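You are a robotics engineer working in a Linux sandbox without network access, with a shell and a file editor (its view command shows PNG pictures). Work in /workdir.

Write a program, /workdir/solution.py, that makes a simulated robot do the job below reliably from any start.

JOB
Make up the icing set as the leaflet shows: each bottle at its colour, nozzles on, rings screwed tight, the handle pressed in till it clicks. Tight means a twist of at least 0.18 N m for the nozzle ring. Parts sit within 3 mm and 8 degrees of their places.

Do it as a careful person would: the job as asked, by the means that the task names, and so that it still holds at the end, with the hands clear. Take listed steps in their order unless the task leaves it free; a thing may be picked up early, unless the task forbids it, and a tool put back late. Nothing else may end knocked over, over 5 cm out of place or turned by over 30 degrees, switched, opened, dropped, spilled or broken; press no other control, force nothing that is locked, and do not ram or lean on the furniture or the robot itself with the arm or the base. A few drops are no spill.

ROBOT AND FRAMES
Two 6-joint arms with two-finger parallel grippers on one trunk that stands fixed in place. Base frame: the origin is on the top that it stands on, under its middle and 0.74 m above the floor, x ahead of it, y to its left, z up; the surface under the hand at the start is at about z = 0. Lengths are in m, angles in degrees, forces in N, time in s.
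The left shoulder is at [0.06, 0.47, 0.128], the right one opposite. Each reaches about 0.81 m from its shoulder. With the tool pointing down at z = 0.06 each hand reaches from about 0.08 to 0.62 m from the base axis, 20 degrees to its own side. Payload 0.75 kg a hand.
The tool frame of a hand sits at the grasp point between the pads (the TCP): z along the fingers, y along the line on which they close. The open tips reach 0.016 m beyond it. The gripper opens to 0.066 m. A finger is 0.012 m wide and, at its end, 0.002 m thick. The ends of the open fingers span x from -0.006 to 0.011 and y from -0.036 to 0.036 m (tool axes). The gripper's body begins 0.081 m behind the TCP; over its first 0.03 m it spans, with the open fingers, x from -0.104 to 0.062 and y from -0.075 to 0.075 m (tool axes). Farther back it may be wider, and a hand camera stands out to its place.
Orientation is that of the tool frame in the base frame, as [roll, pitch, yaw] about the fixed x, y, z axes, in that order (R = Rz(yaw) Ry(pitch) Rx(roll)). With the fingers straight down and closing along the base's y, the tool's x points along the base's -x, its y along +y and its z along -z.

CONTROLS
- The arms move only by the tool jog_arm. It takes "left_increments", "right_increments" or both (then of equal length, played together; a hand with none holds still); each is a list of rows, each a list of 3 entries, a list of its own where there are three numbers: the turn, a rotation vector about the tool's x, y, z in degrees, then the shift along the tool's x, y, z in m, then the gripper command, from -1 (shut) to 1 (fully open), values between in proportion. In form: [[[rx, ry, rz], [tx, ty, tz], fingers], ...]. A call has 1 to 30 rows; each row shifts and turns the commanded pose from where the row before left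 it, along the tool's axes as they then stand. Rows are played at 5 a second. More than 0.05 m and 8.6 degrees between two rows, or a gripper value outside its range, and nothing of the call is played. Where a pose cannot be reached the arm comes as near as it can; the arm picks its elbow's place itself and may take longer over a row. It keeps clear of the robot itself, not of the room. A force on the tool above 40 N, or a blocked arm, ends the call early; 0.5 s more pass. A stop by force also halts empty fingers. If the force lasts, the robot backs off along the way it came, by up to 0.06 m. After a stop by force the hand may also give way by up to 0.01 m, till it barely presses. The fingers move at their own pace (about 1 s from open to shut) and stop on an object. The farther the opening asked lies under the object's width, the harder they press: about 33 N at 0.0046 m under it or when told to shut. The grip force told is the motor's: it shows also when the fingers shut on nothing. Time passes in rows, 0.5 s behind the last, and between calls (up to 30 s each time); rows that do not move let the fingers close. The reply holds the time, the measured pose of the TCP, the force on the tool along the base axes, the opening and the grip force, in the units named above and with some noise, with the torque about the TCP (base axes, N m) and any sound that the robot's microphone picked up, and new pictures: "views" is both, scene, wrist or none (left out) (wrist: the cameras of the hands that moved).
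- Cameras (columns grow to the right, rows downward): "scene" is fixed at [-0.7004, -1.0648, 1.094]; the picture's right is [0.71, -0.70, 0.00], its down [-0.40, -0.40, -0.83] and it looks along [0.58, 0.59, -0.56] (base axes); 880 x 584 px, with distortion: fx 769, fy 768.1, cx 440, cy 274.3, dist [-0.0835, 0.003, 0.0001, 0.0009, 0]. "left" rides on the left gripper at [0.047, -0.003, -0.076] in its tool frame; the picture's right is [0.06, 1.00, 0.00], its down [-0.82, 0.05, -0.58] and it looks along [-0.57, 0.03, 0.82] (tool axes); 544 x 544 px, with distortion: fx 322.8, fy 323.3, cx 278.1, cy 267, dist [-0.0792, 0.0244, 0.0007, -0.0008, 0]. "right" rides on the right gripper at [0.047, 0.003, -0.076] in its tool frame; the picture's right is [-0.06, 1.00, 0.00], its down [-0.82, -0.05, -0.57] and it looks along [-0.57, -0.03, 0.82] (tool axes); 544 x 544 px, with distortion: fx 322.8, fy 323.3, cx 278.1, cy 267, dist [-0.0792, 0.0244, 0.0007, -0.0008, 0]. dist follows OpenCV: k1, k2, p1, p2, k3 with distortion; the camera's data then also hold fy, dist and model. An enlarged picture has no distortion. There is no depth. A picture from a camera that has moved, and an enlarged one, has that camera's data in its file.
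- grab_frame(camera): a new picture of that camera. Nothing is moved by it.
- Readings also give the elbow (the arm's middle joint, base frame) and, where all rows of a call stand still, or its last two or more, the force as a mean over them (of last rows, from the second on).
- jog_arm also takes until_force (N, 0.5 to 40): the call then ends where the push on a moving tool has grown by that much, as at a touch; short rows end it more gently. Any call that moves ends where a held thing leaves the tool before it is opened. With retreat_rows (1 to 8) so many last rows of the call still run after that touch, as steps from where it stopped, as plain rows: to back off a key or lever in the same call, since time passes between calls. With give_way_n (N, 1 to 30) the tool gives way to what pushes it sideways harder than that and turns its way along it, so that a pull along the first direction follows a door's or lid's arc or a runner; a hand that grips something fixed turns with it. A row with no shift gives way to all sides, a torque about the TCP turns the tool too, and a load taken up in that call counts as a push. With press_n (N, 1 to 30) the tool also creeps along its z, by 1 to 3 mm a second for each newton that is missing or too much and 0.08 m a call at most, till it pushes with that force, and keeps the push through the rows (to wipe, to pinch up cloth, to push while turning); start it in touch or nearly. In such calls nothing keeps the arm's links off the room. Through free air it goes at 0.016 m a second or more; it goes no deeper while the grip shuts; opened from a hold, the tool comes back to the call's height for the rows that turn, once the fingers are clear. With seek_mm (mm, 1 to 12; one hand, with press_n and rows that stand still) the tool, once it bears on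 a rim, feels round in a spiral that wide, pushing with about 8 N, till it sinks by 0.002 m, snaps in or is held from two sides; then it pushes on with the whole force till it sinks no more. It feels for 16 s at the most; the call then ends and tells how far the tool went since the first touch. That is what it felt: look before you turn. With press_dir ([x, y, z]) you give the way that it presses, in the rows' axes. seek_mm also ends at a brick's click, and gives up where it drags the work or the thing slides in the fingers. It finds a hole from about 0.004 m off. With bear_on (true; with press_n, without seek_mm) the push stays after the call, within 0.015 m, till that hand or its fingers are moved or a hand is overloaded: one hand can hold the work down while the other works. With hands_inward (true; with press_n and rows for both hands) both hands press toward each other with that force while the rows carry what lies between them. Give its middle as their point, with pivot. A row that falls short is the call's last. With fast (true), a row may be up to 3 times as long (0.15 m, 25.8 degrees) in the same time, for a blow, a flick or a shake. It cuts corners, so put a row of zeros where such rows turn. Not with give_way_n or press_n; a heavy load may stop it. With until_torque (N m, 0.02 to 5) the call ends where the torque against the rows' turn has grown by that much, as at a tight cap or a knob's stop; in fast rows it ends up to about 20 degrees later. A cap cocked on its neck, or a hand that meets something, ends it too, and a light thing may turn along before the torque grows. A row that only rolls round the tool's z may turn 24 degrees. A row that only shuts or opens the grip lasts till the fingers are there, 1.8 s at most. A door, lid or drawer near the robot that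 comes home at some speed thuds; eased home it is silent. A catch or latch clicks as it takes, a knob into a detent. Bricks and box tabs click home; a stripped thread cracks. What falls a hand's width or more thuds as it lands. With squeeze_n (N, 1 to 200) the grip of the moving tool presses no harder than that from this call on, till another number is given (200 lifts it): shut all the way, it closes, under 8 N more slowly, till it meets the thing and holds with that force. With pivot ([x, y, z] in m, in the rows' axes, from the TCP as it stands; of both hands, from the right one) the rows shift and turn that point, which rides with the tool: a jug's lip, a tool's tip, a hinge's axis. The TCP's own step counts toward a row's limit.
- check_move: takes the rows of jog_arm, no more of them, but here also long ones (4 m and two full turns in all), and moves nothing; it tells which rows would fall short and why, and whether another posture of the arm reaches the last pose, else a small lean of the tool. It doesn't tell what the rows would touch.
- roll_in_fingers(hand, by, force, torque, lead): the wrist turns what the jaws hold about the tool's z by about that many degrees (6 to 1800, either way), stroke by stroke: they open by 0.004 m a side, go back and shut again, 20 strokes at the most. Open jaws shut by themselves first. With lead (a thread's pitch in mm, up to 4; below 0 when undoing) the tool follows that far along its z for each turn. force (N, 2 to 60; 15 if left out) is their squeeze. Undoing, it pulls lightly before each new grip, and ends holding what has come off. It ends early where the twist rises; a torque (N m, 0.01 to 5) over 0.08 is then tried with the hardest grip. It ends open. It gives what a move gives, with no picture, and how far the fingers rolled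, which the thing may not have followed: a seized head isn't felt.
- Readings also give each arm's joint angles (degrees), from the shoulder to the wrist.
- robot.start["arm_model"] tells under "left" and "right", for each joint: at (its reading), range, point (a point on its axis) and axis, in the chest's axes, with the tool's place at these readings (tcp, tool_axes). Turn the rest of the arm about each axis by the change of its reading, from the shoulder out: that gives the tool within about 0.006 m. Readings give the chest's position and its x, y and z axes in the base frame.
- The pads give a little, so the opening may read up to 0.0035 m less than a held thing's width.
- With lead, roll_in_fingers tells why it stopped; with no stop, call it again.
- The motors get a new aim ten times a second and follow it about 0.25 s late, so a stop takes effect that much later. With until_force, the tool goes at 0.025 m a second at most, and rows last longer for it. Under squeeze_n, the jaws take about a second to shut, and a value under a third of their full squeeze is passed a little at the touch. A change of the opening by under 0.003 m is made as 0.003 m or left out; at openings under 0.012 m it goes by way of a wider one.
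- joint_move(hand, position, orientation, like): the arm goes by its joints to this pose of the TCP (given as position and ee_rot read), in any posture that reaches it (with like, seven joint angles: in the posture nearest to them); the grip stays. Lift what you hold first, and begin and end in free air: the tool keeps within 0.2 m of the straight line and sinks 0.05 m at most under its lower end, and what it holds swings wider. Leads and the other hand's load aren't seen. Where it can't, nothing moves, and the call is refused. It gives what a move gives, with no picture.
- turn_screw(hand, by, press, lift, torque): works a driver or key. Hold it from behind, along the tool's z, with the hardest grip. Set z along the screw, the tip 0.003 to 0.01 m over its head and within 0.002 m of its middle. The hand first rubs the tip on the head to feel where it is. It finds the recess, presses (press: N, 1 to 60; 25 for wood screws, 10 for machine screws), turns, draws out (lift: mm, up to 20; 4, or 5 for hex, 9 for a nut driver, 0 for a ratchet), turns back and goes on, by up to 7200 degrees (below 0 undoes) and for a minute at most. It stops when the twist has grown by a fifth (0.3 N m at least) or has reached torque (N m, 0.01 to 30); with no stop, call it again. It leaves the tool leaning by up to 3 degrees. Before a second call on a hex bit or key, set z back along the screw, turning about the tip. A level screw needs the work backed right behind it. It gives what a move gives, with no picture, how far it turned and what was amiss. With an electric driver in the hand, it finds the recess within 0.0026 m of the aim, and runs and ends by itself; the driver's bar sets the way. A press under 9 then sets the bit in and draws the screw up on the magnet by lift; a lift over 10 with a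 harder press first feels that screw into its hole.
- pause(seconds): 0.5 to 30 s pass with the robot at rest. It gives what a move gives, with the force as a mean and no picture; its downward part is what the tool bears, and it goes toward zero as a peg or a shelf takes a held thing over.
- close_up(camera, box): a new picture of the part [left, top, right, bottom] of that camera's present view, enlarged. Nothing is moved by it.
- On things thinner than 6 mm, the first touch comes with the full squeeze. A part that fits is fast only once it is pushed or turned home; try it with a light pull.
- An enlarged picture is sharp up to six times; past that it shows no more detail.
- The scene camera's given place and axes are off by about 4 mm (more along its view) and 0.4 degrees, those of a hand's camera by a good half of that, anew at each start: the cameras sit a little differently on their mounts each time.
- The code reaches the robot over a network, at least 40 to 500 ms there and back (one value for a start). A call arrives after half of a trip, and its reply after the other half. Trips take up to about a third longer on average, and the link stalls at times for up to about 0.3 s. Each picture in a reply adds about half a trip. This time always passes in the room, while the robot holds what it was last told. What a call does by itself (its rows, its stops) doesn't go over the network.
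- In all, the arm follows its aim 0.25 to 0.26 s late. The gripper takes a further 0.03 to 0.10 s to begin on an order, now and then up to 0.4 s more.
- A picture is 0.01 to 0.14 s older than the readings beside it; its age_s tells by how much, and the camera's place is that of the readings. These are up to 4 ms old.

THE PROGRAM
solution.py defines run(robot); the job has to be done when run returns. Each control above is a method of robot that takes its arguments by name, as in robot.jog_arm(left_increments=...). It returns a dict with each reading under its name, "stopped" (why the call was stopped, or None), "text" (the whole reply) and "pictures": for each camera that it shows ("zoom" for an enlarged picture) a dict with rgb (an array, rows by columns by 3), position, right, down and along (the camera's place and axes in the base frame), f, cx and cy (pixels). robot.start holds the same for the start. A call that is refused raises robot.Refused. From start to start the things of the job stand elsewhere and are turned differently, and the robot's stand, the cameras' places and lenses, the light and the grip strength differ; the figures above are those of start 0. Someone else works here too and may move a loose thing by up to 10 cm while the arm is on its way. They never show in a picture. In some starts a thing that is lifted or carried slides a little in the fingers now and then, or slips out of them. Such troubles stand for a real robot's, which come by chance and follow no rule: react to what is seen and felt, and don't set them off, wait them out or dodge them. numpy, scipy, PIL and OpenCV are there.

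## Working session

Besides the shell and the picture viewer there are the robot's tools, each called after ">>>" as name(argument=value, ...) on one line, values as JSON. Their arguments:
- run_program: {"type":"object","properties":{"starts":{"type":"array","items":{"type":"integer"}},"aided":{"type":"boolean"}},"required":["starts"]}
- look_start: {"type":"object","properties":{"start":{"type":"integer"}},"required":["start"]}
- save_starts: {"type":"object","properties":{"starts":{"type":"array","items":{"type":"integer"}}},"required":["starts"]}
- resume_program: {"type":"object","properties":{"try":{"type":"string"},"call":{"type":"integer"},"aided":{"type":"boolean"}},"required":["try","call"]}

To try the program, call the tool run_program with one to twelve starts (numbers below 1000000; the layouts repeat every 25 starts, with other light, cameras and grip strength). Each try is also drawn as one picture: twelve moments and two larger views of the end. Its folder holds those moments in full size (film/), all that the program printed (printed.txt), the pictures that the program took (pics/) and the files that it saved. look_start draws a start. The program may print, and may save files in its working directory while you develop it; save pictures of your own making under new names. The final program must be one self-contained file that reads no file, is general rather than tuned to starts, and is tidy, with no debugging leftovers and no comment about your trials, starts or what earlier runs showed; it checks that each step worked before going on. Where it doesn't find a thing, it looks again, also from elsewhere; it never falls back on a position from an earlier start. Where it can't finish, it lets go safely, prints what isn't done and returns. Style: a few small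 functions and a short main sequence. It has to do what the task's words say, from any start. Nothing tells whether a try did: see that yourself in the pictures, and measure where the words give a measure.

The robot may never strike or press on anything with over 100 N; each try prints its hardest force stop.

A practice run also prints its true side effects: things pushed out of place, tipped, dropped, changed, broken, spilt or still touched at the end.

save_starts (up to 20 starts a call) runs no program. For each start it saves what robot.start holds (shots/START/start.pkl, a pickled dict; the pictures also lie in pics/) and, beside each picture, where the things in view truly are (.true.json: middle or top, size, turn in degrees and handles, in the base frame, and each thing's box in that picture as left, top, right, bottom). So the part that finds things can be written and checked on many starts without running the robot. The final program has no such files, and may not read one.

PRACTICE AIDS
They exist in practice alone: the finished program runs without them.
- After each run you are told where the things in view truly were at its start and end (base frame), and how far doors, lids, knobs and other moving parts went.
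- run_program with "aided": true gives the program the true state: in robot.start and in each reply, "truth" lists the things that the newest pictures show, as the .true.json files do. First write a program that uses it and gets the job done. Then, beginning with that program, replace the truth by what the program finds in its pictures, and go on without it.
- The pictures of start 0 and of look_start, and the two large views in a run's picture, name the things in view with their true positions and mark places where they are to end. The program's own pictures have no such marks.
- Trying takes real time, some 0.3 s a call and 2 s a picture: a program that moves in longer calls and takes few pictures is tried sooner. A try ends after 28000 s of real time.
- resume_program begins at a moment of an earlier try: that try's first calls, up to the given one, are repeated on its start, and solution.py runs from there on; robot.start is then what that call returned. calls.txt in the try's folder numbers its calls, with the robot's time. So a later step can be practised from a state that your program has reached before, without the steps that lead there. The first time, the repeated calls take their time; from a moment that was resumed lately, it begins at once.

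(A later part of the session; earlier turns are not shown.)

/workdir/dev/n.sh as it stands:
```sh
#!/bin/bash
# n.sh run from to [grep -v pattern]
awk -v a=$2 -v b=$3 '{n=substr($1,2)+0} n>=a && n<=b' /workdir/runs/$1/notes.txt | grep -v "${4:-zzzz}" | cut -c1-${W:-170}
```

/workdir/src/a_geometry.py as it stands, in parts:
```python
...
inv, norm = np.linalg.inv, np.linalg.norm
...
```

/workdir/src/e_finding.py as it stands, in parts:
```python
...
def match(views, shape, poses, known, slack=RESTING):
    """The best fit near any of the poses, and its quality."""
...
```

>>> run_program(starts=[115,124,114,142,145,206], aided=true)

```text
start 115: the program ran to its end; ended at 938 s after 553 calls; force stops 0; side effects: none; picture: runs/030_start115/film.png
truly, at the start (base frame, m): icing caddy middle [0.324, -0.043, 0.031], turned -90.0 degrees; pink icing bottle middle [0.399, -0.332, 0.049], turned 18.0 degrees; star nozzle middle [0.117, -0.027, 0.016], turned 165.0 degrees; yellow icing bottle middle [0.469, 0.151, 0.049], turned -80.0 degrees; star nozzle middle [0.172, 0.101, 0.016], turned -164.0 degrees; blue icing bottle middle [0.387, -0.225, 0.049], turned -108.0 degrees; star nozzle middle [0.348, 0.094, 0.016], turned -136.0 degrees; green icing bottle middle [0.422, 0.275, 0.049], turned -6.0 degrees; star nozzle middle [0.393, 0.141, 0.016], turned 153.0 degrees; nozzle ring middle [0.104, -0.137, 0.009], turned -158.0 degrees; nozzle ring middle [0.205, -0.354, 0.009], turned -143.0 degrees; nozzle ring middle [0.304, -0.184, 0.009], turned -44.0 degrees; nozzle ring middle [0.244, -0.263, 0.009], turned 120.0 degrees; caddy handle middle [0.316, 0.391, 0.012], turned 113.0 degrees; handle block middle [0.28, 0.29,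 0.014], turned -90.0 degrees; icing set leaflet middle [0.622, -0.046, 0.133], turned -86.0 degrees
truly, at the end (base frame, m): icing caddy middle [0.324, -0.043, 0.031], turned -90.0 degrees; pink icing bottle middle [0.377, 0.009, 0.061], turned 90.0 degrees; star nozzle middle [0.376, -0.095, 0.119], turned 90.0 degrees; yellow icing bottle middle [0.376, -0.095, 0.061], turned -90.0 degrees; star nozzle middle [0.272, -0.096, 0.119], turned 47.0 degrees; blue icing bottle middle [0.273, 0.009, 0.061], turned -90.0 degrees; star nozzle middle [0.376, 0.008, 0.119], turned -135.0 degrees; green icing bottle middle [0.272, -0.096, 0.061], turned -90.0 degrees; star nozzle middle [0.273, 0.009, 0.119], turned 138.0 degrees; nozzle ring middle [0.104, -0.137, 0.009], turned -158.0 degrees; nozzle ring middle [0.205, -0.354, 0.009], turned -143.0 degrees; nozzle ring middle [0.304, -0.184, 0.009], turned -44.0 degrees; nozzle ring middle [0.244, -0.263, 0.009], turned 120.0 degrees; caddy handle middle [0.324, -0.043, 0.108], turned 96.0 degrees; handle block middle [0.28, 0.29, 0.014], turned -90.0 degrees
real 815 cpu 92

start 124: the program ran to its end; ended at 718 s after 569 calls; force stops 0; side effects: none; picture: runs/030_start124/film.png
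truly, at the start (base frame, m): icing caddy middle [0.282, -0.067, 0.031], turned -82.0 degrees; pink icing bottle middle [0.415, -0.267, 0.049], turned -95.0 degrees; star nozzle middle [0.122, 0.007, 0.016], turned 29.0 degrees; yellow icing bottle middle [0.267, 0.162, 0.049], turned -69.0 degrees; star nozzle middle [0.131, 0.173, 0.016], turned -85.0 degrees; blue icing bottle middle [0.473, -0.05, 0.049], turned -47.0 degrees; star nozzle middle [0.329, 0.089, 0.016], turned 143.0 degrees; green icing bottle middle [0.435, 0.231, 0.049], turned 125.0 degrees; star nozzle middle [0.338, 0.223, 0.016], turned 102.0 degrees; nozzle ring middle [0.289, -0.264, 0.009], turned -98.0 degrees; nozzle ring middle [0.111, -0.27, 0.009], turned 118.0 degrees; nozzle ring middle [0.305, -0.21, 0.009], turned -90.0 degrees; nozzle ring middle [0.227, -0.345, 0.009], turned 92.0 degrees; caddy handle middle [0.17, 0.351, 0.012], turned 117.0 degrees; handle block middle [0.199, 0.319, 0.014], turned -52.0 degrees; icing set leaflet middle [0.647, 0.016, 0.133], turned -91.0 degrees
truly, at the end (base frame, m): icing caddy middle [0.282, -0.067, 0.031], turned -82.0 degrees; pink icing bottle middle [0.327, -0.009, 0.061], turned 8.0 degrees; star nozzle middle [0.341, -0.112, 0.119], turned 49.0 degrees; yellow icing bottle middle [0.341, -0.112, 0.061], turned -82.0 degrees; star nozzle middle [0.238, -0.126, 0.119], turned 118.0 degrees; blue icing bottle middle [0.224, -0.023, 0.061], turned 7.0 degrees; star nozzle middle [0.223, -0.022, 0.119], turned 136.0 degrees; green icing bottle middle [0.238, -0.126, 0.061], turned 98.0 degrees; star nozzle middle [0.327, -0.009, 0.119], turned 80.0 degrees; nozzle ring middle [0.289, -0.264, 0.009], turned -98.0 degrees;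 nozzle ring middle [0.111, -0.27, 0.009], turned 118.0 degrees; nozzle ring middle [0.305, -0.21, 0.009], turned -90.0 degrees; nozzle ring middle [0.227, -0.345, 0.009], turned 92.0 degrees; caddy handle middle [0.282, -0.067, 0.108], turned -167.0 degrees; handle block middle [0.199, 0.319, 0.014], turned -52.0 degrees
real 696 cpu 95

start 114: the program ran to its end; ended at 1069 s after 626 calls; force stops 0; side effects: none; picture: runs/030_start114/film.png
truly, at the start (base frame, m): icing caddy middle [0.33, 0.06, 0.031], turned -90.0 degrees; pink icing bottle middle [0.425, -0.232, 0.049], turned -168.0 degrees; star nozzle middle [0.211, 0.359, 0.016], turned -11.0 degrees; yellow icing bottle middle [0.436, 0.224, 0.049], turned 12.0 degrees; star nozzle middle [0.178, 0.258, 0.016], turned -5.0 degrees; blue icing bottle middle [0.438, -0.097, 0.049], turned -63.0 degrees; star nozzle middle [0.227, 0.223, 0.016], turned -57.0 degrees; green icing bottle middle [0.437, 0.364, 0.049], turned -48.0 degrees; star nozzle middle [0.357, 0.222, 0.016], turned 162.0 degrees; nozzle ring middle [0.162, -0.017, 0.009], turned 15.0 degrees; nozzle ring middle [0.211, -0.153, 0.009], turned 138.0 degrees; nozzle ring middle [0.323, -0.113, 0.009], turned 174.0 degrees; nozzle ring middle [0.324, -0.191, 0.009], turned 108.0 degrees; caddy handle middle [0.334, 0.412, 0.012], turned -158.0 degrees; icing set leaflet middle [0.627, 0.045, 0.133], turned -97.0 degrees; handle block middle [0.28, 0.39, 0.014], turned -90.0 degrees
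truly, at the end (base frame, m): icing caddy middle [0.33, 0.06, 0.031], turned -90.0 degrees; pink icing bottle middle [0.382, 0.112, 0.061], turned -90.0 degrees; star nozzle middle [0.382, 0.112, 0.119], turned -53.0 degrees; yellow icing bottle middle [0.382, 0.008, 0.061], turned 0.0 degrees; star nozzle middle [0.278, 0.008, 0.119], turned -18.0 degrees; blue icing bottle middle [0.278, 0.112, 0.061], turned 0.0 degrees; star nozzle middle [0.383, 0.007, 0.119], turned -57.0 degrees; green icing bottle middle [0.278, 0.008, 0.061], turned -90.0 degrees; star nozzle middle [0.278, 0.111, 0.119], turned 147.0 degrees; nozzle ring middle [0.162, -0.017, 0.009], turned 15.0 degrees; nozzle ring middle [0.211, -0.153, 0.009], turned 138.0 degrees; nozzle ring middle [0.323, -0.113, 0.009], turned 174.0 degrees; nozzle ring middle [0.324, -0.191, 0.009], turned 108.0 degrees; caddy handle middle [0.33, 0.06, 0.108], turned 116.0 degrees; handle block middle [0.28, 0.39, 0.014], turned -90.0 degrees
383 the nozzle is not where it should be
real 906 cpu 108

start 142: the program ran to its end; ended at 643 s after 533 calls; force stops 0; side effects: none; picture: runs/030_start142/film.png
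truly, at the start (base frame, m): icing caddy middle [0.249, 0.144, 0.031], turned -90.0 degrees; pink icing bottle middle [0.343, -0.141, 0.049], turned 116.0 degrees; star nozzle middle [0.202, 0.284, 0.016], turned -103.0 degrees; yellow icing bottle middle [0.354, 0.308, 0.049], turned -12.0 degrees; star nozzle middle [0.078, 0.346, 0.016], turned 91.0 degrees; blue icing bottle middle [0.347, -0.002, 0.049], turned 50.0 degrees; star nozzle middle [0.38, 0.239, 0.016], turned 94.0 degrees; green icing bottle middle [0.429, 0.41, 0.049], turned 110.0 degrees; star nozzle middle [0.285, 0.359, 0.016], turned -94.0 degrees; nozzle ring middle [0.149, -0.123, 0.009], turned -53.0 degrees; nozzle ring middle [0.164, -0.204, 0.009], turned -65.0 degrees; nozzle ring middle [0.257, -0.028, 0.009], turned -28.0 degrees; nozzle ring middle [0.264, -0.128, 0.009], turned -131.0 degrees; caddy handle middle [0.259, 0.531, 0.012], turned -169.0 degrees; icing set leaflet middle [0.535, 0.031, 0.133], turned -94.0 degrees; handle block middle [0.23, 0.44, 0.014], turned -90.0 degrees
truly, at the end (base frame, m): icing caddy middle [0.249, 0.144, 0.031], turned -90.0 degrees; pink icing bottle middle [0.302, 0.195, 0.061], turned 90.0 degrees; star nozzle middle [0.198, 0.091, 0.119], turned -120.0 degrees; yellow icing bottle middle [0.302, 0.091, 0.061], turned -90.0 degrees; star nozzle middle [0.199, 0.196, 0.119], turned 105.0 degrees; blue icing bottle middle [0.198, 0.196, 0.061], turned 0.0 degrees; star nozzle middle [0.301, 0.092, 0.119], turned 36.0 degrees; green icing bottle middle [0.197, 0.092, 0.061], turned 0.0 degrees; star nozzle middle [0.302, 0.195, 0.119], turned -111.0 degrees; nozzle ring middle [0.149, -0.123, 0.009], turned -53.0 degrees; nozzle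 ring middle [0.164, -0.204, 0.009], turned -65.0 degrees; nozzle ring middle [0.257, -0.028, 0.009], turned -28.0 degrees; nozzle ring middle [0.264, -0.128, 0.009], turned -131.0 degrees; caddy handle middle [0.249, 0.144, 0.108], turned 128.0 degrees; handle block middle [0.23, 0.44, 0.014], turned -90.0 degrees
real 658 cpu 96

start 145: the program ran to its end; ended at 895 s after 612 calls; force stops 0; side effects: none; picture: runs/030_start145/film.png
truly, at the start (base frame, m): icing caddy middle [0.235, 0.129, 0.031], turned 3.0 degrees; pink icing bottle middle [0.316, -0.221, 0.049], turned 126.0 degrees; star nozzle middle [0.141, 0.302, 0.016], turned 20.0 degrees; yellow icing bottle middle [0.384, 0.196, 0.049], turned -9.0 degrees; star nozzle middle [0.148, 0.367, 0.016], turned -80.0 degrees; blue icing bottle middle [0.345, -0.077, 0.049], turned -102.0 degrees; star nozzle middle [0.339, 0.275, 0.016], turned -58.0 degrees; green icing bottle middle [0.361, 0.375, 0.049], turned 102.0 degrees; star nozzle middle [0.243, 0.272, 0.016], turned -66.0 degrees; nozzle ring middle [0.174, -0.056, 0.009], turned -112.0 degrees; nozzle ring middle [0.24, -0.189, 0.009], turned -142.0 degrees; nozzle ring middle [0.263, -0.042, 0.009], turned 20.0 degrees; nozzle ring middle [0.239, -0.123, 0.009], turned -60.0 degrees; caddy handle middle [0.348, 0.509, 0.012], turned 28.0 degrees; icing set leaflet middle [0.535, 0.177, 0.133], turned -90.0 degrees; handle block middle [0.23, 0.44, 0.014], turned -90.0 degrees
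truly, at the end (base frame, m): icing caddy middle [0.235, 0.129, 0.031], turned 3.0 degrees; pink icing bottle middle [0.18, 0.179, 0.061], turned -177.0 degrees; star nozzle middle [0.29, 0.079, 0.119], turned 44.0 degrees; yellow icing bottle middle [0.285, 0.182, 0.061], turned -87.0 degrees; star nozzle middle [0.18, 0.179, 0.119], turned -131.0 degrees; blue icing bottle middle [0.186, 0.074, 0.061], turned -87.0 degrees; star nozzle middle [0.285, 0.183, 0.119], turned -40.0 degrees; green icing bottle middle [0.289, 0.08, 0.061], turned 3.0 degrees; star nozzle middle [0.186, 0.074, 0.119], turned 149.0 degrees; nozzle ring middle [0.174, -0.056, 0.009], turned -112.0 degrees; nozzle ring middle [0.24, -0.189, 0.009], turned -142.0 degrees; nozzle ring middle [0.263, -0.042, 0.009], turned 20.0 degrees; nozzle ring middle [0.239, -0.123, 0.009], turned -60.0 degrees; caddy handle middle [0.235, 0.129, 0.108], turned 72.0 degrees; handle block middle [0.23, 0.44, 0.014], turned -90.0 degrees; icing set leaflet middle [0.535, 0.177, 0.133], turned -90.0 degrees
281 the nozzle is not where it should be
real 852 cpu 126

start 206: the program ran to its end; ended at 887 s after 656 calls; force stops 0; side effects: none; picture: runs/030_start206/film.png
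truly, at the start (base frame, m): icing caddy middle [0.293, -0.003, 0.031], turned -5.0 degrees; pink icing bottle middle [0.315, -0.298, 0.049], turned 78.0 degrees; star nozzle middle [0.071, 0.078, 0.016], turned -117.0 degrees; yellow icing bottle middle [0.357, 0.176, 0.049], turned -100.0 degrees; star nozzle middle [-0.011, 0.129, 0.016], turned 105.0 degrees; blue icing bottle middle [0.372, -0.21, 0.049], turned 169.0 degrees; star nozzle middle [0.173, 0.194, 0.016], turned -144.0 degrees; green icing bottle middle [0.392, 0.317, 0.049], turned 156.0 degrees; star nozzle middle [0.272, 0.243, 0.016], turned 170.0 degrees; nozzle ring middle [0.069, -0.107, 0.009], turned 86.0 degrees; nozzle ring middle [0.253, -0.369, 0.009], turned -47.0 degrees; nozzle ring middle [0.18, -0.155, 0.009], turned -59.0 degrees; nozzle ring middle [0.101, -0.204, 0.009], turned -135.0 degrees; caddy handle middle [0.223, 0.281, 0.012], turned -103.0 degrees; icing set leaflet middle [0.577, -0.106, 0.133], turned -98.0 degrees; handle block middle [0.23, 0.34, 0.014], turned -90.0 degrees
truly, at the end (base frame, m): icing caddy middle [0.293, -0.003, 0.031], turned -5.0 degrees; pink icing bottle middle [0.246, 0.053, 0.061], turned 85.0 degrees; star nozzle middle [0.342, -0.059, 0.119], turned -77.0 degrees; yellow icing bottle middle [0.349, 0.043, 0.061], turned 175.0 degrees; star nozzle middle [0.35, 0.044, 0.119], turned 101.0 degrees; blue icing bottle middle [0.237, -0.051, 0.061], turned -95.0 degrees; star nozzle middle [0.247, 0.053, 0.119], turned -135.0 degrees; green icing bottle middle [0.341, -0.059, 0.061], turned 85.0 degrees; star nozzle middle [0.237, -0.051, 0.119], turned -1.0 degrees; nozzle ring middle [0.069, -0.107, 0.009], turned 86.0 degrees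; nozzle ring middle [0.253, -0.369, 0.009], turned -47.0 degrees; nozzle ring middle [0.18, -0.155, 0.009], turned -59.0 degrees; nozzle ring middle [0.101, -0.204, 0.009], turned -135.0 degrees; caddy handle middle [0.293, -0.003, 0.108], turned 104.0 degrees; handle block middle [0.23, 0.34, 0.014], turned -90.0 degrees
196 stopped in row 4 (right hand): the held thing left the tool; the commanded pose is now the measured one
real 990 cpu 267
```

```bash
cd /workdir; du -sh runs/030_start115/*.pkl | sort -h | tail -2; python3 dev/moved.py 030_start{114,145,206}; dev/n.sh 030_start206 186 262 "settle\|lower\|travel" | cut -c1-150; python3 - <<'E'
import re,glob,numpy as np
D={}
for f in sorted(glob.glob('runs/030*/notes.txt')):
    k=None
    for l in open(f):
        w=l.split()
        if w[1]=='PROBE': k=(w[2],w[3])
        elif w[1]=='seat':
            m=re.match(r'\[(\d+)\] +seat (?:\w+ )?(bottle|nozzle|ring|handle) ([\d.]+) \[(.*)\]',l); g=np.array(m[4].split(),float)
            ok=np.linalg.norm(g[:2])<5 and g[2]<4 and np.linalg.norm(g[3:5])<7
            D.setdefault(k or (m[2],'review'),[]).append(f"{float(m[3])*100:02.0f}"+('' if ok else 'x')); k=None
for k,v in sorted(D.items()): v.sort(); print(k,len(v),*v[:8],'..',v[len(v)//2],'..',*v[-8:])
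E
```

```text
2.2M	runs/030_start115/log.pkl
13M	runs/030_start115/img0.pkl
030_start114
   [383] star nozzle [0.189, 0.277, 0.016] tilt 0
030_start145
   [281] star nozzle [0.075, 0.292, 0.016] tilt 0
030_start206
   [196] DROP at [0.2949, -0.1722, 0.1365] None
   [212] blue icing bottle [0.338, -0.285, 0.023] tilt 90
[186]  measure blue bottle 0.847 [ 0.4 -0.4  1.  -0.1 -0.   0.8] true-est [-0.1 -0.3 -2.1] tilt 0/0 yaw 169.0 z 0.049
[189]  width 44.6 18.5
[191]  in hand 0.831 [-1.  -0.5  1.5  0.2  0.4 -0.1] 44.6 true-est [-0.2 -1.3 -0.4] tilt 1/1 yaw 169.0 z 0.096
[191]  carry 0.0118
[196] SAID time_s: 296.7 | stopped in row 4 (right hand): the held thing left the tool; the commanded pose is now the measured one
[196] TROUBLE stopped in row 4 (right hand): the held thing left the tool; the commanded pose is now the measured one
[198] SET DOWN [ 280. -250.    0.] 1
[198]  carry 0.0115
[250] SURVEY caddy 0.968 [ 0.1  0.4 -0.4  0.  -0.3 -0.1]
[250]   seat pink bottle 0.81 [-0.1  0.6  1.  -0.1  0.  -0.1] 16
[250]   seat yellow bottle 0.806 [ 0.7 -0.6  0.3 -0.3 -0.5  0.2] 16
[250]   seat green bottle 0.831 [ 0.   0.6  0.5  0.1 -0.2  0.1] 16
[250]   seat blue bottle 0.236 [ 0.6 -2.3 -1.7 -2.6 -0.1 -2.3] 16
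[254]   seat blue bottle 0.275 [-0.7  0.9 -2.1  1.   1.   0.1] 1
[258]   seat blue bottle 0.274 [ 1.1  2.5 -3.5  3.7 -0.8  0.1] 1
[258] find bottle 0.89+0.45
[258] find ring 0.89+0.45 0.86+0.45 0.85+0.45 0.84+0.45
[258] find handle 0.75+0.37
[258] find block 0.89+0.45
[258] find nozzle 0.74+0.45 0.76+0.43 0.78+0.36 0.67+0.45
[258] STOCK [('leaflet', [623.0, -109.0, 134.0], 1), ('blue bottle', [338.0, -284.0, 23.0], 90), ('ring', [100.0, -205.0, 8.0], 0), ('ring', [67.0, -1
[259] STATE  cpu 219 sim 422
[262] TAKE blue bottle right 50 0.00741
('bottle', 'False') 24 18 19 20 21 24 26 26 27 .. 33 .. 43 44 44 44 46 47 51 56x
('bottle', 'True') 48 80 81 83 83 83 83 84 84 .. 87 .. 89 90 90 90 91 91 91 92
('bottle', 'review') 36 24 27 28 70 71 77 77 79 .. 83 .. 85 86 86 86 86 86 87 88
('far', 'True') 6 82 83 83 85 85 92 .. 85 .. 82 83 83 85 85 92
('handle', 'False') 12 21 26 29 30 30 30 32 34 .. 32 .. 30 30 32 34 38 44 46 50
('handle', 'True') 12 74 77 78 80 80 82 83 83 .. 83 .. 80 82 83 83 84 86 93 94
('nozzle', 'False') 48 37 41 45 45 46 47 49 50 .. 56 .. 60 60 60 60 61 63 63 65
('nozzle', 'True') 48 66 66 69 70 71 72 72 73 .. 78 .. 83 84 84 84 86 86 86 89
('nozzle', 'review') 26 65 66 67 68 68 70 71 72 .. 74 .. 77 77 78 81 82 82 86 88
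('ring', 'False') 48 32 34 36 38 38 39 39 39 .. 45 .. 52 52 53 54 54 55 57 57
```

```bash
cd /workdir && ls && wc -l src/*.py dev/*.py && cat dev/build.sh
```

```text
__pycache__
dev
pics
runs
shots
solution.py
src
src_v1
src_v2
src_v3
start0
    79 src/a_geometry.py
   130 src/b_shapes.py
   125 src/c_view.py
   191 src/d_arm.py
   151 src/e_finding.py
   110 src/f_planning.py
   192 src/g_bench.py
   322 src/h_handling.py
    18 dev/a1.py
    33 dev/a10.py
    18 dev/a2.py
    22 dev/a3.py
    10 dev/a4.py
    17 dev/a5.py
    26 dev/a6.py
    13 dev/a7.py
     7 dev/a8.py
    15 dev/a9.py
    18 dev/b1.py
    32 dev/b2.py
    13 dev/b3.py
    46 dev/base0.py
     8 dev/c1.py
    23 dev/c2.py
     9 dev/c3.py
     7 dev/c4.py
    15 dev/c5.py
     6 dev/c6.py
    14 dev/c7.py
    18 dev/c8.py
    22 dev/c9.py
    11 dev/cam.py
     8 dev/crop.py
     7 dev/d1.py
    16 dev/d2.py
    14 dev/d3.py
    15 dev/d4.py
     6 dev/d5.py
    21 dev/dry.py
    12 dev/e1.py
    13 dev/e2.py
     9 dev/ed.py
    22 dev/ff.py
     9 dev/fin.py
    32 dev/hand.py
    18 dev/k2.py
    18 dev/k3.py
    24 dev/kin.py
    50 dev/kine.py
    23 dev/lag.py
    28 dev/lag2.py
    15 dev/lay.py
    23 dev/layouts.py
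    11 dev/mont.py
    19 dev/moved.py
    56 dev/off.py
    60 dev/rec.py
    22 dev/refine.py
    15 dev/scr.py
    11 dev/sett.py
    26 dev/shape0.py
     7 dev/show.py
    19 dev/st.py
     4 dev/truth.py
     8 dev/unpack.py
    70 dev/vis0.py
    26 dev/x_1.py
     8 dev/x_10.py
    24 dev/x_11.py
    28 dev/x_2.py
    15 dev/x_3.py
     8 dev/x_4.py
    16 dev/x_5.py
    15 dev/x_6.py
    18 dev/x_7.py
    11 dev/x_8.py
    18 dev/x_9.py
    10 dev/x_grip.py
    15 dev/x_survey.py
  2644 total
#!/bin/bash
# build.sh [try call]: src parts + recorder -> solution.py  (try, call: resume from that saved state)
cd /workdir; cat src/*.py $X dev/rec.py > solution.py; echo "RESUME, OFFSET = '$1', ${2:-0}" >> solution.py; python3 -m py_compile solution.py
```

```bash
cd /workdir && cat src/a_geometry.py src/b_shapes.py src/c_view.py
```

```text
"""Make up the icing set: bottles, then nozzles, then rings, then the handle.

The arms calibrate themselves on the caddy. Every part is measured by fitting its outline to the hand
cameras' pictures: where it stands, how it sits in the fingers, and how it sits once it is let go.
"""
from collections import namedtuple
from contextlib import suppress
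from itertools import groupby, product

import cv2
import numpy as np
from scipy.optimize import least_squares, linear_sum_assignment
from scipy.spatial.transform import Rotation
from scipy.special import softmax

inv, norm = np.linalg.inv, np.linalg.norm


class Trouble(Exception):
    """A step did not work out."""


class Stopped(Trouble):
    """A move ended early."""


# ---------------------------------------------------------------- poses (4 x 4 matrices, metres, degrees)

def shift(x=0.0, y=0.0, z=0.0):
    pose = np.eye(4)
    pose[:3, 3] = x, y, z
    return pose


def turn(x=0.0, y=0.0, z=0.0):
    pose = np.eye(4)
    pose[:3, :3] = cv2.Rodrigues(np.radians([x, y, z], dtype=float))[0]
    return pose


def turn_of(pose):
    return np.degrees(Rotation.from_matrix(pose[:3, :3]).as_rotvec())


def step(six):
    return shift(*six[:3]) @ turn(*six[3:])


def nudged(pose, six):
    """The pose shifted, and turned about its own origin, along the base axes."""
    return shift(*pose[:3, 3]) @ step(six) @ shift(*-pose[:3, 3]) @ pose


def gap(pose, target):
    """The nudge that takes the pose to the target."""
    return np.r_[target[:3, 3] - pose[:3, 3], turn_of(target @ inv(pose))]


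def apply(pose, points):
    return np.asarray(points) @ pose[:3, :3].T + pose[:3, 3]


def unit(vectors):
    return vectors / np.maximum(norm(vectors, axis=-1, keepdims=True), 1e-12)


def angle(a, b):
    return np.degrees(np.arccos(np.clip(a @ b, -1, 1)))


def bearing(vector):
    return np.degrees(np.arctan2(vector[1], vector[0]))


def downward(heading, lean=0.0):
    """Fingers down, with the camera looking toward the heading and the fingertips leaning that way."""
    return turn(z=heading) @ turn(y=180 - lean)


# ---------------------------------------------------------------- shapes (drawn in millimetres)

class Solid:
    """A convex body round the z axis, from (half width, height) pairs: round, or square with round corners."""

    def __init__(self, profile, corner=None, spacing=0.002, half_length=None):
        around = (np.arange(32) + 0.5) * np.pi / 16
        out = np.c_[np.cos(around), np.sin(around)]
        rings = np.array([np.c_[np.sign(out) * [r, half_length or r] + (1.003 * out - np.sign(out)) * (corner or r),
                                np.full(32, z)] for r, z in profile]) / 1000
        along, up = np.roll(rings, -1, 1) - rings, np.diff(rings, axis=0)
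        sides, cap = unit(np.cross(along[:-1], up)), np.tile([0, 0, 1.0], (1, 32, 1))
        faces = np.r_[-cap, sides, cap]
        self.corners, self.normals = rings.reshape(-1, 3), faces.reshape(-1, 3)[31:-31]
        self.offsets = (self.corners @ self.normals.T).max(0)
        edges = np.r_[np.c_[rings, along, faces[:-1], faces[1:]], np.c_[rings[:-1], up, sides, np.roll(sides, 1, 1)]]
        self.edges = np.array([np.r_[dot, edge[6:]] for edge in edges.reshape(-1, 12)
                               for dot in dots(edge[:3], edge[3:6], spacing)])
        self.sharp = (self.edges[:, 6:9] * self.edges[:, 9:]).sum(1) < 0.3

    def outline(self, eye):
        sight = eye - self.edges[:, :3]
        one, other = (sight * self.edges[:, 6:9]).sum(1) > 0, (sight * self.edges[:, 9:]).sum(1) > 0
        return self.edges[(one != other) | (one & self.sharp), :6]

    def hides(self, points, eye):
        rate = (eye - points) @ self.normals.T + 1e-12
        crossing = (self.offsets - 0.0002 - points @ self.normals.T) / rate
        return np.where(rate < 0, crossing, 0).max(1, initial=0) < np.where(rate > 0, crossing, 1).min(1, initial=1)

    def distance(self, points):
        return (points @ self.normals.T - self.offsets).max(-1)


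def dots(start, along, spacing):
    """Points on a line, each with the line's direction."""
    count = int(norm(along) / spacing + 0.8)
    return [np.r_[start + along * (i + 0.5) / count, unit(along)] for i in range(count)]


def circle(radius, z, count=32):
    around = np.arange(count) * 2 * np.pi / count
    c, s = np.cos(around), np.sin(around)
    return np.c_[c * radius / 1000, s * radius / 1000, np.full(count, z / 1000), -s, c, np.zeros(count)]


def rectangle(x, y, z, half_x, half_y, spacing=0.004):
    corners = np.array([[x + a * half_x, y + b * half_y, z] for a, b in QUADRANTS]) / 1000
    return np.vstack([dots(a, b - a, spacing) for a, b in zip(corners, np.roll(corners, -1, 0))])


class Shape:
    """A kind of thing: its solids, further edges that show on it, and facts about finding and handling it."""

    def __init__(self, name, solids, marks=(), **facts):
        self.name, self.solids, self.drawn, self.marks, self.spare_grips = name, solids, solids, list(marks), []
        self.corners = np.vstack([solid.corners for solid in solids])
        self.middle = np.array([0, 0, self.corners[:, 2].max() / 2])
        self.radius = norm(self.corners - self.middle, axis=1).max()
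        vars(self).update(facts)


QUADRANTS = ((1, 1), (-1, 1), (-1, -1), (1, -1))
COLOURS = ("yellow", "green", "blue", "pink")
TAGS = np.array([[0.052 * a, 0.087 * b, 0.0403] for a, b in QUADRANTS])
POCKETS = [shift(0.052 * a, 0.052 * b, 0.012) for a, b in QUADRANTS]
ANY_WAY, SQUARELY = range(0, 360, 6), range(0, 90, 6)

# A rest is a way to stand or lie: the point of the axis at the height "spot" is then at that level and shows the thing's cue.
Rest = namedtuple("Rest", "tilt spot level turns")
Grip = namedtuple("Grip", "height width depth every force")

CADDY = Shape("caddy", [Solid([(98, 0), (98, 40)], 0.1, 0.1), Solid([(12, 40), (12, 62)])],
              [rectangle(0, 0, 40, 98, 98, 0.007)] + [rectangle(52 * a, 52 * b, 40, 24, 24) for a, b in QUADRANTS]
              + [rectangle(*1000 * tag, 20, 6) for tag in TAGS], drawn=[])
BOTTLE = Shape("bottle", [Solid([(20, 0), (23, 5.5), (23, 66), (15.4, 79)], 6.3),
                          Solid([(12.9, 79), (12.9, 88), (12.2, 91)]), Solid([(6.5, 91), (6.5, 96.5), (5, 99)])],
               [circle(3.5, 99.2, 16)], size=0.022,
               rests=[Rest(0, 0.038, 0.038, SQUARELY), Rest(90, 0.038, 0.023, ANY_WAY)],
               grip=Grip(0.058, 0.046, 0.008, 90, 20), seat=0, entry=0.028)
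NOZZLE = Shape("nozzle", [Solid([(9, 1.2), (9, 11.7), (3.6, 32)])], [circle(11.6, 1.2, 48), circle(3, 32, 16)],
               cue="plain", size=0.0098, rests=[Rest(0, 0.002, 0.002, [0]), Rest(104.5, 0.013, 0.008, ANY_WAY)],
               grip=Grip(0.0115, 0.018, 0.010, 15, 20), seat=0.091, entry=0.008,
               spare_grips=[Grip(0.009, 0.018, 0.013, 15, 20)])
RING = Shape("ring", [Solid([(18, 0), (18, 17.8)])], [circle(9.7, 17.8), circle(13.5, 0)], cue="plain", size=0.014,
             rests=[Rest(0, 0.009, 0.009, [0]), Rest(90, 0.009, 0.018, ANY_WAY), Rest(180, 0.009, 0.009, [0])],
             grip=Grip(0.011, 0.036, 0.009, 15, 20), seat=0.0855, entry=0.026)
HANDLE = Shape("handle", [Solid([(3.5, 0), (5, 2.4), (5, 110)]), Solid([(9, 20), (9, 28)]),
                          Solid([(6, 108.2), (15, 114.3), (15, 127.6), (9, 132)])],
               cue="plain", size=0.012, rests=[Rest(0, 0.121, 0.129, [0]), Rest(86.3, 0.121, 0.0154, ANY_WAY)],
               grip=Grip(0.121, 0.030, 0.008, 15, 200), seat=0.0435, entry=0.019,
               spare_grips=[Grip(height, 0.010, 0.011, 15, 200) for height in (0.07, 0.045)])
BLOCK = Shape("block", [Solid([(28, 0), (28, 28)], 0.1, 0.003)], [circle(5.7, 28)],
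              cue="dark", size=0.004, rests=[Rest(0, 0.028, 0.028, SQUARELY)])
LEAFLET = Shape("leaflet", [Solid([(141, 0), (0.2, 265)], 0.1, 0.01, half_length=210)])
TRUNK = Shape("trunk", [Solid([(52, 0), (52, 60), (32, 95)])])
POLE = Shape("pole", [Solid([(23, 0), (23, 500)], spacing=0.5)])
FOOT = Shape("arm's foot", [Solid([(106, 0), (106, 20)]), Solid([(70, 20), (60, 160)])])
HEEL = Shape("arm's heel", [Solid([(60, 0), (60, 70)], 15)])


def resting(rest, place, heading):
    return shift(*place) @ shift(z=rest.level) @ turn(z=heading) @ turn(y=rest.tilt) @ shift(z=-rest.spot)


class Thing:
    def __init__(self, shape, pose=None, colour=None):
        self.shape, self.pose, self.colour = shape, pose, colour

    def __str__(self):
        return f"{self.colour} bottle" if self.shape is BOTTLE else self.shape.name

    @property
    def middle(self):
        return apply(self.pose, self.shape.middle)

    def hides(self, points, eye):
        hidden = norm(np.cross(unit(points - eye), self.middle - eye), axis=1) < self.shape.radius
        if hidden.any():
            local = apply(inv(self.pose), np.r_[[eye], points[hidden]])
            hidden[hidden] = np.any([solid.hides(local[1:], local[0]) for solid in self.shape.solids], 0)
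        return hidden

    def distance(self, points):
        """How near the points come to the thing; above 0.03 it is only a lower limit."""
        rough = norm(points - self.middle, axis=1) - self.shape.radius
        local = apply(inv(self.pose), points[rough < 0.03])
        return min(solid.distance(local).min(initial=0.03) for solid in self.shape.solids)


# ---------------------------------------------------------------- pictures

PALETTE = {"wood": (0.23, 0.4), "plain": (-0.03, 0.03), "yellow": (0.18, 1.25), "green": (-0.48, 0.68),
           "blue": (-0.38, -0.38), "pink": (0.45, -0.06)}


def sample(image, pixels):
    grid = np.clip(pixels, -9, 9999).astype(np.float32).reshape(len(pixels), -1, 2) if pixels.size else None
    values = np.zeros(0) if grid is None else cv2.remap(image, grid, None, cv2.INTER_LINEAR, borderMode=cv2.BORDER_REPLICATE)
    return values.reshape(pixels.shape[:-1] + image.shape[2:])


def blur(image, width):
    return cv2.GaussianBlur(np.float32(image), (0, 0), width)


def camera_pose(picture):
    axes = Rotation.from_matrix(np.transpose([picture["right"], picture["down"], picture["along"]]))
    return shift(*picture["position"]) @ turn(*axes.as_rotvec(degrees=True))


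class View:
    """A picture, its camera's pose, and which of its pixels the fingers leave free."""

    def __init__(self, picture, pose):
        self.pose = pose
        self.focal = np.array([picture["f"], picture.get("fy", picture["f"])])
        self.centre = np.array([picture["cx"], picture["cy"]])
        self.dist = np.array(picture.get("dist", np.zeros(5)), float)
        self.log = blur(np.log(picture["rgb"] + 20.0), 0.7)
        self.free = np.pad(np.ones(np.array(self.log.shape[:2]) - 6, np.uint8), 3)
        tone = np.log(blur(picture["rgb"], 1) + 8)
        hues = -np.diff(tone)
        casts = np.r_[(hues - PALETTE["wood"])[norm(hues - PALETTE["wood"], axis=-1) < 0.22], np.zeros((5000, 2))]
        unlike = np.float32([norm(hues - np.median(casts, 0) - hue, axis=-1) for hue in PALETTE.values()])
        self.cues = dict(zip(PALETTE, np.uint8(255 * softmax(-(unlike / 0.24) ** 2, axis=0))))
        self.cues["dark"] = np.uint8(255 * np.clip(3 * (blur(tone.mean(2), 8) - tone.mean(2)) - 0.3, 0, 1))

    def project(self, points, pose=None):
        local = apply(inv(self.pose if pose is None else pose), points)
        x, y = np.moveaxis(local[..., :2] / np.maximum(local[..., 2:], 0.003), -1, 0)
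        k1, k2, p1, p2, k3 = self.dist
        r2 = np.minimum(x * x + y * y, 2)
        scale = 1 + r2 * (k1 + r2 * (k2 + r2 * k3)) + 2 * np.clip(p1 * y + p2 * x, -0.01, 0.01)
        return np.stack([x * scale + p2 * r2, y * scale + p1 * r2], -1) * self.focal + self.centre

    def rays(self, pixels):
        flat = cv2.undistortPoints(((pixels - self.centre) / self.focal).reshape(-1, 1, 2), np.eye(3), self.dist)[:, 0]
        return unit(np.c_[flat, np.ones(len(flat))]) @ self.pose[:3, :3].T

    def blot(self, mask, points, rim=0):
        """Clear the mask where the convex body with these corners shows."""
        points = points[apply(inv(self.pose), points)[:, 2] > 0.003]
        if len(points) > 2:
            hull = cv2.convexHull(np.int32(np.clip(self.project(points), -9999, 9999).round()))
            cv2.fillConvexPoly(mask, hull, 0)
            cv2.polylines(mask, [hull], True, 0, 2 * rim + 1)

    def without(self, things):
        mask = self.free.copy()
        for thing in things:
            for solid in thing.shape.solids:
                self.blot(mask, apply(thing.pose, solid.corners), 2)
        return mask

    def outline(self, shape, pose, others=()):
        """The shape's visible edge points, their pixels and the edges' normals in the picture."""
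        edges = np.vstack([solid.outline((inv(pose) @ self.pose)[:3, 3]) for solid in shape.drawn] + shape.marks)
        edges = edges[sample(self.free, self.project(apply(pose, edges[:, :3]))) > 0]
        for thing in [Thing(shape, pose), *others]:
            edges = edges[~thing.hides(apply(pose, edges[:, :3]), self.pose[:3, 3])]
        pixels = self.project(apply(pose, edges[:, :3]))
        along = unit(self.project(apply(pose, edges[:, :3] + 1e-4 * edges[:, 3:])) - pixels)
        return edges[:, :3], pixels, np.c_[along[:, 1], -along[:, 0]]

    def nearest_edges(self, pixels, normals, reach):
        """How far along each normal the best edge lies, and how strong it is."""
        steps = np.arange(-reach - 1, reach + 1.1, 0.5)
        probes = pixels[:, None] + normals[:, None] * steps[:, None]
        profile = sample(self.log, probes)
        slope = norm(profile[:, 2:] - profile[:, :-2], axis=-1) * sample(self.free, probes)[:, 1:-1]
        before, here, after, steps = slope[:, :-2], slope[:, 1:-1], slope[:, 2:], steps[2:-2]
        peaks = here * (here > before) * (here >= after)
        best = np.arange(len(pixels)), ((np.minimum(peaks, 0.1) + 0.1 * peaks) * np.exp(-0.5 * (steps / reach) ** 2)).argmax(1)
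        between = (after - before)[best] / np.maximum((2 * here - before - after)[best], 1e-6)
        return steps[best[1]] + 0.25 * np.clip(between, -1, 1), peaks[best]

    def search(self, shape, poses, reach, others=()):
        """Slide each pose's outline over the picture; gives the pose that fits best, slid to where it does."""
        slopes = [cv2.Sobel(blur(self.log, 1.3), -1, a, 1 - a) * self.free[..., None] / 8 for a in (1, 0)]
        slides, best, best_score = np.mgrid[-reach:reach + 1:2, -reach:reach + 1:2].reshape(2, -1).T, poses[0], 0
        for pose in poses:
            points, pixels, normals = self.outline(shape, pose, others)
            few = slice(None, None, len(points) // 100 + 1)
            across = sum(sample(slopes[i], pixels[None, few] + slides[:, None]) * normals[few, i:i + 1] for i in (0, 1))
            scores = np.minimum(norm(across, axis=-1), 0.06).sum(1) / (len(points[few]) + 10)
            if scores.max() > best_score:
                was, now = self.rays(pixels.mean(0) + np.array([[0, 0], slides[scores.argmax()]]))
                drop = apply(pose, points)[:, 2].mean() - self.pose[2, 3]
                best, best_score = shift(*drop * (now / now[2] - was / was[2])) @ pose, scores.max()
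        return best


def fit(views, shape, pose, slack, others=(), frame=None, reach=8):
    """Fit the shape's outline to the pictures; slack is how far it may shift and turn in the frame.

    Gives its pose, and the share of the outline that then lies on edges."""
    frame = shift(*apply(pose, shape.middle)) if frame is None else frame
    local, change = inv(frame) @ pose, np.zeros(6)
    for span in (reach, reach, (reach + 2) // 2, 3, 2, 2):
        poses, rows = [frame @ step((change + bit) * slack) @ local for bit in np.eye(7, 6) * 1e-3], []
        for view in views:
            points, pixels, normals = view.outline(shape, poses[6], others)
            rates = [((view.project(apply(moved, points)) - pixels) * normals).sum(1) * 1e3 for moved in poses[:6]]
            rows.append(np.transpose([*view.nearest_edges(pixels, normals, span), *rates]))
        rows, more = np.vstack(rows), np.zeros(6)
        offsets, strength, rates = rows[:, 0], rows[:, 1], rows[:, 2:]
        for width in np.geomspace(span, span / 4, 6):
            weighted = rates.T * np.clip(strength / 0.06 - 0.3, 0, 1) / (1 + ((offsets - rates @ more) / width) ** 2) ** 2
            more = np.linalg.solve(weighted @ rates + np.eye(6), weighted @ offsets - change)
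        change += more
    on_edge = (abs(offsets - rates @ more) < 1) & (strength > 0.025)
    return frame @ step(change * slack) @ local, on_edge.sum() / max(len(on_edge), 40)
```

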